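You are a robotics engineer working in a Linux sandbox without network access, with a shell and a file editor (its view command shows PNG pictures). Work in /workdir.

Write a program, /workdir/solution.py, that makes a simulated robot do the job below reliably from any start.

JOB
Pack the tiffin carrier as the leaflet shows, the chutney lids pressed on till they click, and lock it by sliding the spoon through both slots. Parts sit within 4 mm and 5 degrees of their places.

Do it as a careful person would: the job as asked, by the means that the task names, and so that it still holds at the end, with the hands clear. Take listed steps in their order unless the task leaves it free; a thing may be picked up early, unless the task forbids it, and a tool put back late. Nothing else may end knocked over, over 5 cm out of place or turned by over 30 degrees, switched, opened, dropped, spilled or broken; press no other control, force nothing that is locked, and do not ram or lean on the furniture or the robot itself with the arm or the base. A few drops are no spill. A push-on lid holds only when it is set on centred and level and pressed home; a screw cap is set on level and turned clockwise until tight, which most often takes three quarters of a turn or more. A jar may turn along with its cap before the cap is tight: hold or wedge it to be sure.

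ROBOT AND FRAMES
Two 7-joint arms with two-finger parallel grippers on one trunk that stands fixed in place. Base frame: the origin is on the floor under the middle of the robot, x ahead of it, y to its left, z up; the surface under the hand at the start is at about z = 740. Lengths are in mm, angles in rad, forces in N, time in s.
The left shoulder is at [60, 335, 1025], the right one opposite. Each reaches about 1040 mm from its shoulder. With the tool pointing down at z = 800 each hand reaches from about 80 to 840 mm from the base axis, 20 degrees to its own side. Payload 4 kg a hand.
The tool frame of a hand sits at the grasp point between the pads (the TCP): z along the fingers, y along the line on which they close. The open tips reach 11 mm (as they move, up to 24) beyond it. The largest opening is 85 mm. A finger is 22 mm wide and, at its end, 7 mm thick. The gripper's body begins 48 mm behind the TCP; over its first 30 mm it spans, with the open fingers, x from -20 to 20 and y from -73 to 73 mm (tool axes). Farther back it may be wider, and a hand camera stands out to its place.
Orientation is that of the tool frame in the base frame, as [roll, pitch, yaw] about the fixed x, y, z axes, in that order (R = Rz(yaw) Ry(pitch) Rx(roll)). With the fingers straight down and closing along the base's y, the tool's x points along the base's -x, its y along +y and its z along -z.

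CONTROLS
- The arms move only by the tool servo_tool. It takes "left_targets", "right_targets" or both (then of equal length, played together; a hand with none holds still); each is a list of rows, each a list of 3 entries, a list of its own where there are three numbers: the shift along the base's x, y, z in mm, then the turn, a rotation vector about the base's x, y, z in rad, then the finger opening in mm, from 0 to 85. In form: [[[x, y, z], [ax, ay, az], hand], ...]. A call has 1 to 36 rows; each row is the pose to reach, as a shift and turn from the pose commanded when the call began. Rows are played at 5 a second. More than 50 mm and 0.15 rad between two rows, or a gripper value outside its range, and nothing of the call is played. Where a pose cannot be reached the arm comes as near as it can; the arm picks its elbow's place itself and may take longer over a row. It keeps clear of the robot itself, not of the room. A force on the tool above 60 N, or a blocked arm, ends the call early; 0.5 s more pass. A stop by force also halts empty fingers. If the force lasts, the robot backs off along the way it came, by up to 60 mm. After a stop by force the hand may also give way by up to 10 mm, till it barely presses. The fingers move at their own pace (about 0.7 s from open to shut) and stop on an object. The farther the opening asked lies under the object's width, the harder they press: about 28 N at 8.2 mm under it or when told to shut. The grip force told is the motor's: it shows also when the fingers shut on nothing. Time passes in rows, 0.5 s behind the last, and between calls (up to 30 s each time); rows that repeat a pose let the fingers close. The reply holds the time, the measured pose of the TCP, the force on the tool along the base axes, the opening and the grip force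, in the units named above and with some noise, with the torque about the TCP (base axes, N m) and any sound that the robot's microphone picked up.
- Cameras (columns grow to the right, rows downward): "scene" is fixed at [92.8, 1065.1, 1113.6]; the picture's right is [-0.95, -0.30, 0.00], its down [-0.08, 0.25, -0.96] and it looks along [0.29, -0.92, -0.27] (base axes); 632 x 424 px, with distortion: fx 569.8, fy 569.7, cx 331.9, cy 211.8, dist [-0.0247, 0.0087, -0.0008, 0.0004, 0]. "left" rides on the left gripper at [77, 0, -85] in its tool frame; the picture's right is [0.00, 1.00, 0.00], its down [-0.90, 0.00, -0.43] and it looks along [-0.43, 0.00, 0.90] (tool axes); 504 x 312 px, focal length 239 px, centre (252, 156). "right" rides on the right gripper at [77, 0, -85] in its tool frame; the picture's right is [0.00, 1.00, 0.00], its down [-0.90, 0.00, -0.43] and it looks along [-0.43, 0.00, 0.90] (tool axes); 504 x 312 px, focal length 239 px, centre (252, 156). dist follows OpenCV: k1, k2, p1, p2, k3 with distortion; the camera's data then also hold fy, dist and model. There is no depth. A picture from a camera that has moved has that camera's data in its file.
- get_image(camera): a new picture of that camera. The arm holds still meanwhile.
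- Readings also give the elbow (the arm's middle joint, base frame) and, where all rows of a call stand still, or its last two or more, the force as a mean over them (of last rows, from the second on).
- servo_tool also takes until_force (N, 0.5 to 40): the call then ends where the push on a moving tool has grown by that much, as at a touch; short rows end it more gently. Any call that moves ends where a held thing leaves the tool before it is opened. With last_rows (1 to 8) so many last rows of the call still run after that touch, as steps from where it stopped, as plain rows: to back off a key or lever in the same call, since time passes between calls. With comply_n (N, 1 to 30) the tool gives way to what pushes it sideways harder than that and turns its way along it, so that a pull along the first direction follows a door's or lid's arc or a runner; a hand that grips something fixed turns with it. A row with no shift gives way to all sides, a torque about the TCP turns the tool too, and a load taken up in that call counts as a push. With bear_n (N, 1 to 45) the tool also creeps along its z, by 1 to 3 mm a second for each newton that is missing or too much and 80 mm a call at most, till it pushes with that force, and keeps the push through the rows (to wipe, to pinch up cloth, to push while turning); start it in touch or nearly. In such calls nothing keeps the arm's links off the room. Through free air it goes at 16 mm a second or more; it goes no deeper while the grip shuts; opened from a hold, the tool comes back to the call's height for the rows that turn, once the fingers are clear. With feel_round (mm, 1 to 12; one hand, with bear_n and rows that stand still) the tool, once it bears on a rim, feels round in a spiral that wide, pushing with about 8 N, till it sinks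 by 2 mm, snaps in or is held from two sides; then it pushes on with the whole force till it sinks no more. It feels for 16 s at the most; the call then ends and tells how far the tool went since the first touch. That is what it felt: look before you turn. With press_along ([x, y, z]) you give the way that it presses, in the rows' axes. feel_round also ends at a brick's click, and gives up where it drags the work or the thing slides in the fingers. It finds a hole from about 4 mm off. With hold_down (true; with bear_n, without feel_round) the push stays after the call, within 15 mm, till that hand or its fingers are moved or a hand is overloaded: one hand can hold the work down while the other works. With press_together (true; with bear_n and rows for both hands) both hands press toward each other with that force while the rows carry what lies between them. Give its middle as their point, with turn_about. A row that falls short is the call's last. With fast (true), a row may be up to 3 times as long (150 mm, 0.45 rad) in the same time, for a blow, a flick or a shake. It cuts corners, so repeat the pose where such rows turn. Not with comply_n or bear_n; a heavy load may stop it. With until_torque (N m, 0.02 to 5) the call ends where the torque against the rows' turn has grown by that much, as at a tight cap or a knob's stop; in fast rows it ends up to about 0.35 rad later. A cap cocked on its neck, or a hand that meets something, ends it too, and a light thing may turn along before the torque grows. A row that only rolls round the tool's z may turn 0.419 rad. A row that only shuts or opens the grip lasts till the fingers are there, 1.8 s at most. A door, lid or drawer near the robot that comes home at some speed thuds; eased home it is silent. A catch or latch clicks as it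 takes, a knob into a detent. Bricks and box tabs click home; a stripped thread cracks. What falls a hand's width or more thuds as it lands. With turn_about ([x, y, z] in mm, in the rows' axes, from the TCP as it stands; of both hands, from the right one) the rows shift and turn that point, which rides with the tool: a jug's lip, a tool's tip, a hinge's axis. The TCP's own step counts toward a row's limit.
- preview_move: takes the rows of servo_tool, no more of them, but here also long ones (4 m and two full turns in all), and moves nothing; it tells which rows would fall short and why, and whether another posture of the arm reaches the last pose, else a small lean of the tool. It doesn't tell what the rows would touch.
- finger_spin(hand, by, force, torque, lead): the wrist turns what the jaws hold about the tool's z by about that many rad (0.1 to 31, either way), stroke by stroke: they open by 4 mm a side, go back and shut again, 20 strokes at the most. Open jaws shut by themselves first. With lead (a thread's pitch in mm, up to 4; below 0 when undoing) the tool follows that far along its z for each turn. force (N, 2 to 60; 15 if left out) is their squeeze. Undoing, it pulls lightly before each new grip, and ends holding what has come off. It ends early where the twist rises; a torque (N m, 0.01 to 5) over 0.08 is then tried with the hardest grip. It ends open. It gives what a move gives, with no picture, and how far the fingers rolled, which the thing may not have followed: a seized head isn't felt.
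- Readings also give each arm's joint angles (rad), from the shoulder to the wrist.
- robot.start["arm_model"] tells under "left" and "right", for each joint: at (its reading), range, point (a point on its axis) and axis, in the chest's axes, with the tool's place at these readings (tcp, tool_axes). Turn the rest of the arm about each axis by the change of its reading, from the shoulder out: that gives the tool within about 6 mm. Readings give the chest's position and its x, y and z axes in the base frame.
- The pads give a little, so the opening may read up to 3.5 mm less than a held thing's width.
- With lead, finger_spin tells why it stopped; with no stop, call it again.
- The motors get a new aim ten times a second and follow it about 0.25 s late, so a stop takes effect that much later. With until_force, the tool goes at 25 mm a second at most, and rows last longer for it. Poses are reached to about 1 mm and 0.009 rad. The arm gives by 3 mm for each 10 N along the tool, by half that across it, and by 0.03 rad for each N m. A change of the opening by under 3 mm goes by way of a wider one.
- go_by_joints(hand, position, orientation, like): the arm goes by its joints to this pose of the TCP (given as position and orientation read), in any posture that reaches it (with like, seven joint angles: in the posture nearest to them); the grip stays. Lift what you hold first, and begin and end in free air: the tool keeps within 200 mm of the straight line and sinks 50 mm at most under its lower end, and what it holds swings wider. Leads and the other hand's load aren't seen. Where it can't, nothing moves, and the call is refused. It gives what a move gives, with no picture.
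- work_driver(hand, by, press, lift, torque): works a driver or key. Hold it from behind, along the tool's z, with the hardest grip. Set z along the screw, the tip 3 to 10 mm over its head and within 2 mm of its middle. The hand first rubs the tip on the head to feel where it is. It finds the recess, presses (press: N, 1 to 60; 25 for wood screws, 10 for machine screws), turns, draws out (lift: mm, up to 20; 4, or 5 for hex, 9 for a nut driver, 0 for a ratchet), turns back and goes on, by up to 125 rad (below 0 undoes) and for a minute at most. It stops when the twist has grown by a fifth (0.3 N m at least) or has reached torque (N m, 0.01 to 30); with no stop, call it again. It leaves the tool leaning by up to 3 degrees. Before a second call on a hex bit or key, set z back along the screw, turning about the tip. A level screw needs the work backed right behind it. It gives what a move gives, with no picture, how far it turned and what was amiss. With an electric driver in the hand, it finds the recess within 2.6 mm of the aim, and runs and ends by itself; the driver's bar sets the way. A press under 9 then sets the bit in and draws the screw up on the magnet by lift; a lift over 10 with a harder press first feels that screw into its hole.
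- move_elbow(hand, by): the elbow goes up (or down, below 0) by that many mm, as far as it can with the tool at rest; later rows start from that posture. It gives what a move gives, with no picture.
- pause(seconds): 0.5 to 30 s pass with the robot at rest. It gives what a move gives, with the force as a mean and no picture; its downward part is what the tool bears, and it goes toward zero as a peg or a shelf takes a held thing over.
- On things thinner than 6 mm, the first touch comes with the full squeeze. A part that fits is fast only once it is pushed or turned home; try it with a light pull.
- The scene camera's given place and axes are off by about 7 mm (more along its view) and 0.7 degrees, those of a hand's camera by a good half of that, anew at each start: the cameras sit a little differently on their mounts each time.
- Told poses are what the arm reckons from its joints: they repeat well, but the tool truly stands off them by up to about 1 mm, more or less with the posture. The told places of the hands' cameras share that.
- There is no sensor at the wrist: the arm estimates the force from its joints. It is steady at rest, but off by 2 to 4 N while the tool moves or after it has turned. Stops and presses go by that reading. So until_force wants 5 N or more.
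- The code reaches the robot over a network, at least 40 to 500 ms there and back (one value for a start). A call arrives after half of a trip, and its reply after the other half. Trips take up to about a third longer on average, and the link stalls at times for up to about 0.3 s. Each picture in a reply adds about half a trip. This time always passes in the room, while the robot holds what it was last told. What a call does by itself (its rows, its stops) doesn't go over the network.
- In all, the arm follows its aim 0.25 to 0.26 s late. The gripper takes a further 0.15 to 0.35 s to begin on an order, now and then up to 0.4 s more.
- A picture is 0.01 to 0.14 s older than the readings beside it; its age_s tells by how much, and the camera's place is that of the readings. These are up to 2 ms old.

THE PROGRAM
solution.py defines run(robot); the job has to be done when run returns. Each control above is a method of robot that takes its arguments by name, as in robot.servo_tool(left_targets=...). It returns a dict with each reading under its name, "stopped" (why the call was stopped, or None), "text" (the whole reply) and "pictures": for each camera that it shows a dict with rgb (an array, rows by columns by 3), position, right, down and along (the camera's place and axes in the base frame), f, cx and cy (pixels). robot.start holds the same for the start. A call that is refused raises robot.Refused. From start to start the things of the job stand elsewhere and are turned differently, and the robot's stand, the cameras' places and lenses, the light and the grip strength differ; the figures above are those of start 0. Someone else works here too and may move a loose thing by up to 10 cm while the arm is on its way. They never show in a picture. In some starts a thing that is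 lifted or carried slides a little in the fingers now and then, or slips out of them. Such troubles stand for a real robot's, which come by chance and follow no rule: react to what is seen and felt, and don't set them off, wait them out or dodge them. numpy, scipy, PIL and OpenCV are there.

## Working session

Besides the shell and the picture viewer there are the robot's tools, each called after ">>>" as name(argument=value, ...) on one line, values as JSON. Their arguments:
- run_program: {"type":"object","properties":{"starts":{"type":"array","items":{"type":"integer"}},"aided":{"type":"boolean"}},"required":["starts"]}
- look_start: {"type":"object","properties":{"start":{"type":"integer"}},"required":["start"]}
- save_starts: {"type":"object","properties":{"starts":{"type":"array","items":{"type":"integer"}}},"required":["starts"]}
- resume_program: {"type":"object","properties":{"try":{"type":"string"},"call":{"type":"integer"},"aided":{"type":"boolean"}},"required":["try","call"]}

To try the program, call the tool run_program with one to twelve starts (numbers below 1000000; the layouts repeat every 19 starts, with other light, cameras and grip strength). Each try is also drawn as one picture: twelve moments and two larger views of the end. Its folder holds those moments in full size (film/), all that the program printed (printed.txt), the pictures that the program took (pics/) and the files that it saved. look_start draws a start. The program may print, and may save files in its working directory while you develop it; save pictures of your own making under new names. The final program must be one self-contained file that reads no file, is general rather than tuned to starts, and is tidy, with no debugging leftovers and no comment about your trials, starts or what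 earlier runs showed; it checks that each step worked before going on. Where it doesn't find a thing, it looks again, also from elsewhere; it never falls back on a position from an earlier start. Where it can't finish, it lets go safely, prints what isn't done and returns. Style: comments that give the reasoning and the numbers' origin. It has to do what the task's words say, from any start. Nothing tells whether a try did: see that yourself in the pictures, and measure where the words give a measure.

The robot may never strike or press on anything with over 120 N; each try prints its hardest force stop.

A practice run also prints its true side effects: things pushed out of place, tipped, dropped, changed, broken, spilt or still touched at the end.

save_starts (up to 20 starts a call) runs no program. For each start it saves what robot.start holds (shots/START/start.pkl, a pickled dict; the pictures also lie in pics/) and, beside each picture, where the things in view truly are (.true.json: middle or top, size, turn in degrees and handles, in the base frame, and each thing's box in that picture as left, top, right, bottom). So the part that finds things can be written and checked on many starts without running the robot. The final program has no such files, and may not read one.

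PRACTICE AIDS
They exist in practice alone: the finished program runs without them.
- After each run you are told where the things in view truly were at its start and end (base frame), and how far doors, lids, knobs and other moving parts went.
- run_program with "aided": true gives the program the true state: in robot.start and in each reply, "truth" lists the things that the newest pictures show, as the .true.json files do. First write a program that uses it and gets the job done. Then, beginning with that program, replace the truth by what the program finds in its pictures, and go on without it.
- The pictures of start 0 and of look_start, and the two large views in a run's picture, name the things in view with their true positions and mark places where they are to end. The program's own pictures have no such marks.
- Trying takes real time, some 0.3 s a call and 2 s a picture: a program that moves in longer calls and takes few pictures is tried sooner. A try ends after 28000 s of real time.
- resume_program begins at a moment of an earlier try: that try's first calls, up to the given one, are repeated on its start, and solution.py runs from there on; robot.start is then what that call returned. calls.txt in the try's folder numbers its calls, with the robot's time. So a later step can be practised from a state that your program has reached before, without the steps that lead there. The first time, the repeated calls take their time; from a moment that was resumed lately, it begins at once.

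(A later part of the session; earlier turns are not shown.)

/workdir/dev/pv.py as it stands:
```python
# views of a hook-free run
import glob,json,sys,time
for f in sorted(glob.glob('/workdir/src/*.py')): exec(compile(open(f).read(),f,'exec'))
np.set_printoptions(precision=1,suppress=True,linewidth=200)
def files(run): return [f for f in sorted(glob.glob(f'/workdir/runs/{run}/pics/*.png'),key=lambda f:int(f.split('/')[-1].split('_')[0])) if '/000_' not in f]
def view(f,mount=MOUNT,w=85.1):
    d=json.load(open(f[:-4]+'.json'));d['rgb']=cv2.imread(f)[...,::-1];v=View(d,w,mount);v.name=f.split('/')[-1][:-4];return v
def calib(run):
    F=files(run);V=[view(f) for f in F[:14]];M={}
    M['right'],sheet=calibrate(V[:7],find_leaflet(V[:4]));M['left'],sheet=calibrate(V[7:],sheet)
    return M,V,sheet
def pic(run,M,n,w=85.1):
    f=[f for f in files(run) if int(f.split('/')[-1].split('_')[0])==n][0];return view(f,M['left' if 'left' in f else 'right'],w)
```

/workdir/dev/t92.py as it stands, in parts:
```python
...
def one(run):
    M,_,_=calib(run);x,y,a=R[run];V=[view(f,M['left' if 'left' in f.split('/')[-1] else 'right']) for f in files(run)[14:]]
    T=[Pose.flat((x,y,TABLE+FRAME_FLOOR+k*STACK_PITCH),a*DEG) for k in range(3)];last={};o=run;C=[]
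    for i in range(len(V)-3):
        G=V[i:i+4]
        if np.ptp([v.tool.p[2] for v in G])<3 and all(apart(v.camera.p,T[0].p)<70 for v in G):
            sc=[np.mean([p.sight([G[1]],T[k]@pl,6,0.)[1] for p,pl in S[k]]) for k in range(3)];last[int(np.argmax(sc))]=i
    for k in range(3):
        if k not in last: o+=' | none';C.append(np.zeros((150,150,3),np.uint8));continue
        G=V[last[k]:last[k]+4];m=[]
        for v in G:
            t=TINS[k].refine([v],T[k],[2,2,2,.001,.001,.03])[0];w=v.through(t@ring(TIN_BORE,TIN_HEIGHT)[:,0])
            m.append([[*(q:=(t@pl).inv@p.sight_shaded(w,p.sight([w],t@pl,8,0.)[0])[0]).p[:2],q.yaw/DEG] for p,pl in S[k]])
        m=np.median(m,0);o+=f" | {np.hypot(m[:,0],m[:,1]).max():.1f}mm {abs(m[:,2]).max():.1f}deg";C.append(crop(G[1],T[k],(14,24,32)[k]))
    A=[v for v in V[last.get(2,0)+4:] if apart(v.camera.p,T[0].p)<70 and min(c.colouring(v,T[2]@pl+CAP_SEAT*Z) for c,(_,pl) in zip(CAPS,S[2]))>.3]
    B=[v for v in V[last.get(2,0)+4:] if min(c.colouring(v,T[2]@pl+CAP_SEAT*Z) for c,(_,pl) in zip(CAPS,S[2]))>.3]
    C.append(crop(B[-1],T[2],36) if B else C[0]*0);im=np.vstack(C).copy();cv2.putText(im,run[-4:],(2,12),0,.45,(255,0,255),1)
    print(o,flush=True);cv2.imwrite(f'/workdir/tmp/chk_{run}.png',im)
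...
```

View /workdir/tmp/a.png

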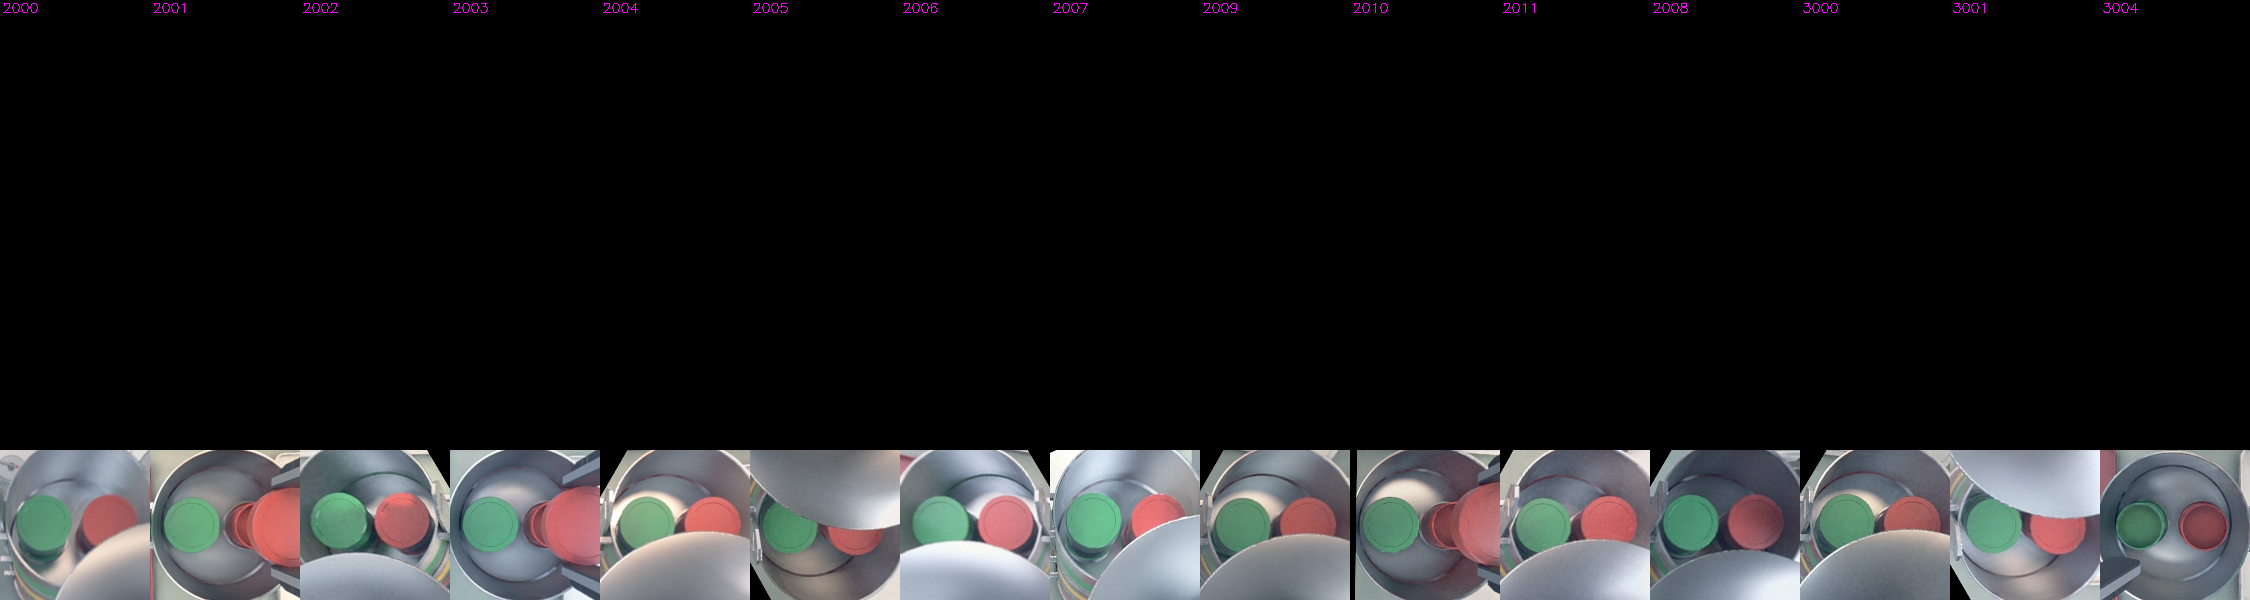

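```bash
cd /workdir && sed -i 's/if np.ptp(\[v.tool.p\[2\] for v in G\])<3 and all(apart(v.camera.p,T\[0\].p)<70 for v in G):/if all(apart(v.camera.p,T[0].p)<38 for v in G):/' dev/t92.py && rm tmp/chk_03*; OMP_NUM_THREADS=1 timeout 140 python dev/t92.py > tmp/chk.txt; sort tmp/chk.txt; python -c "
import cv2,glob,numpy as np
cv2.imwrite('tmp/a.png',np.hstack([cv2.imread(f)[:450] for f in sorted(glob.glob('tmp/chk_03*.png'))]))"
```

```text
030_start2000 | 1.4mm 2.3deg | 2.1mm 0.7deg | 0.6mm 0.0deg
030_start2001 | 3.2mm 4.9deg | 1.7mm 2.1deg | 0.4mm 0.0deg
030_start2002 | 1.6mm 2.8deg | 1.7mm 0.8deg | 3.1mm 0.0deg
030_start2003 | 1.8mm 1.7deg | 1.3mm 1.9deg | 1.4mm 0.0deg
030_start2004 | 1.5mm 3.3deg | 1.5mm 1.6deg | 2.5mm 0.0deg
030_start2005 | 2.0mm 2.8deg | 1.0mm 0.9deg | 4.1mm 0.0deg
030_start2006 | 1.8mm 1.8deg | 1.4mm 0.7deg | 3.0mm 0.0deg
030_start2007 | 2.1mm 1.5deg | 1.2mm 1.7deg | 1.4mm 0.0deg
030_start2009 | 2.0mm 1.9deg | 0.9mm 0.1deg | 2.4mm 0.0deg
030_start2010 | 1.3mm 2.5deg | 1.8mm 0.9deg | 2.6mm 0.0deg
030_start2011 | 1.8mm 3.2deg | 2.0mm 2.4deg | 0.8mm 0.0deg
031_start2008 | 1.8mm 3.2deg | 2.1mm 0.5deg | 2.9mm 0.0deg
031_start3000 | 2.0mm 1.2deg | 0.2mm 0.7deg | 2.2mm 0.0deg
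031_start3001 | 1.2mm 3.2deg | 0.7mm 0.7deg | 1.3mm 0.0deg
031_start3004 | 2.1mm 1.7deg | 1.5mm 0.3deg | 2.7mm 0.0deg
```

View /workdir/tmp/a.png

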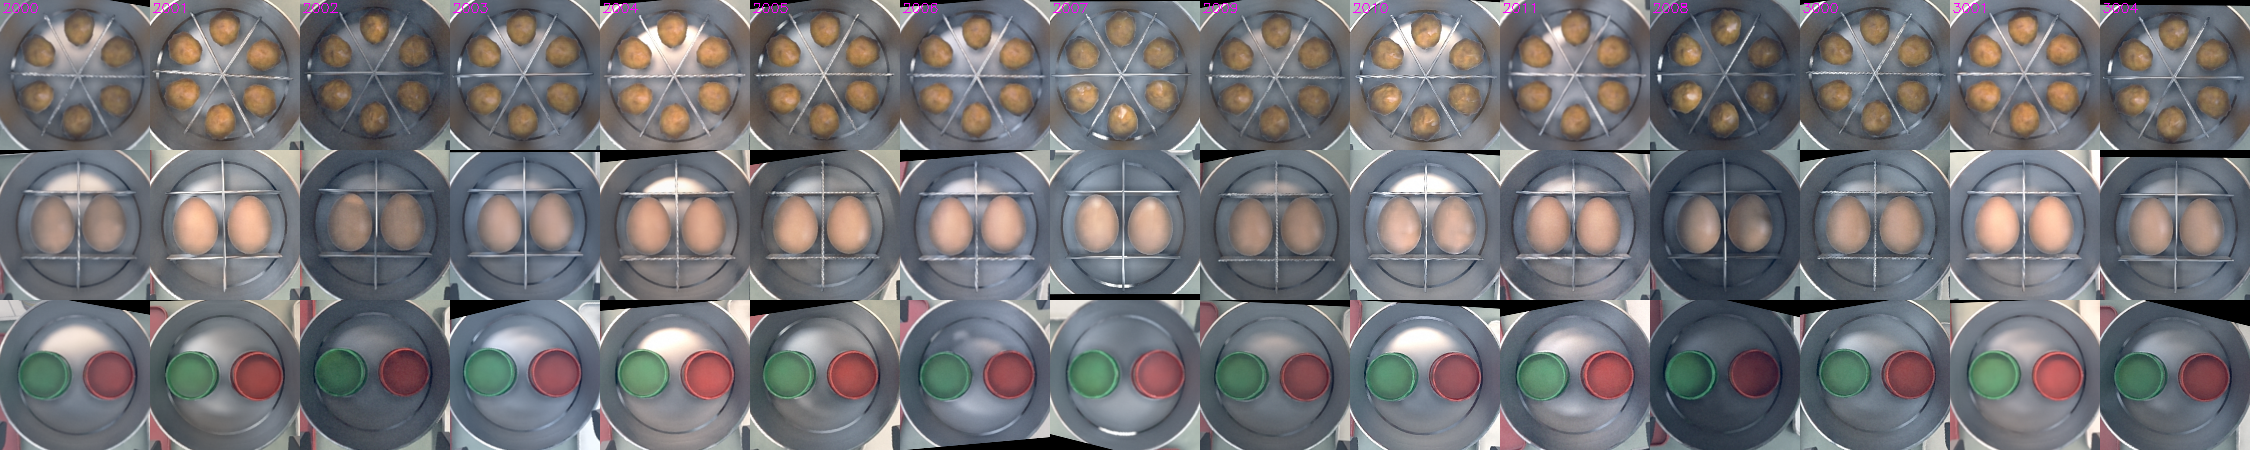

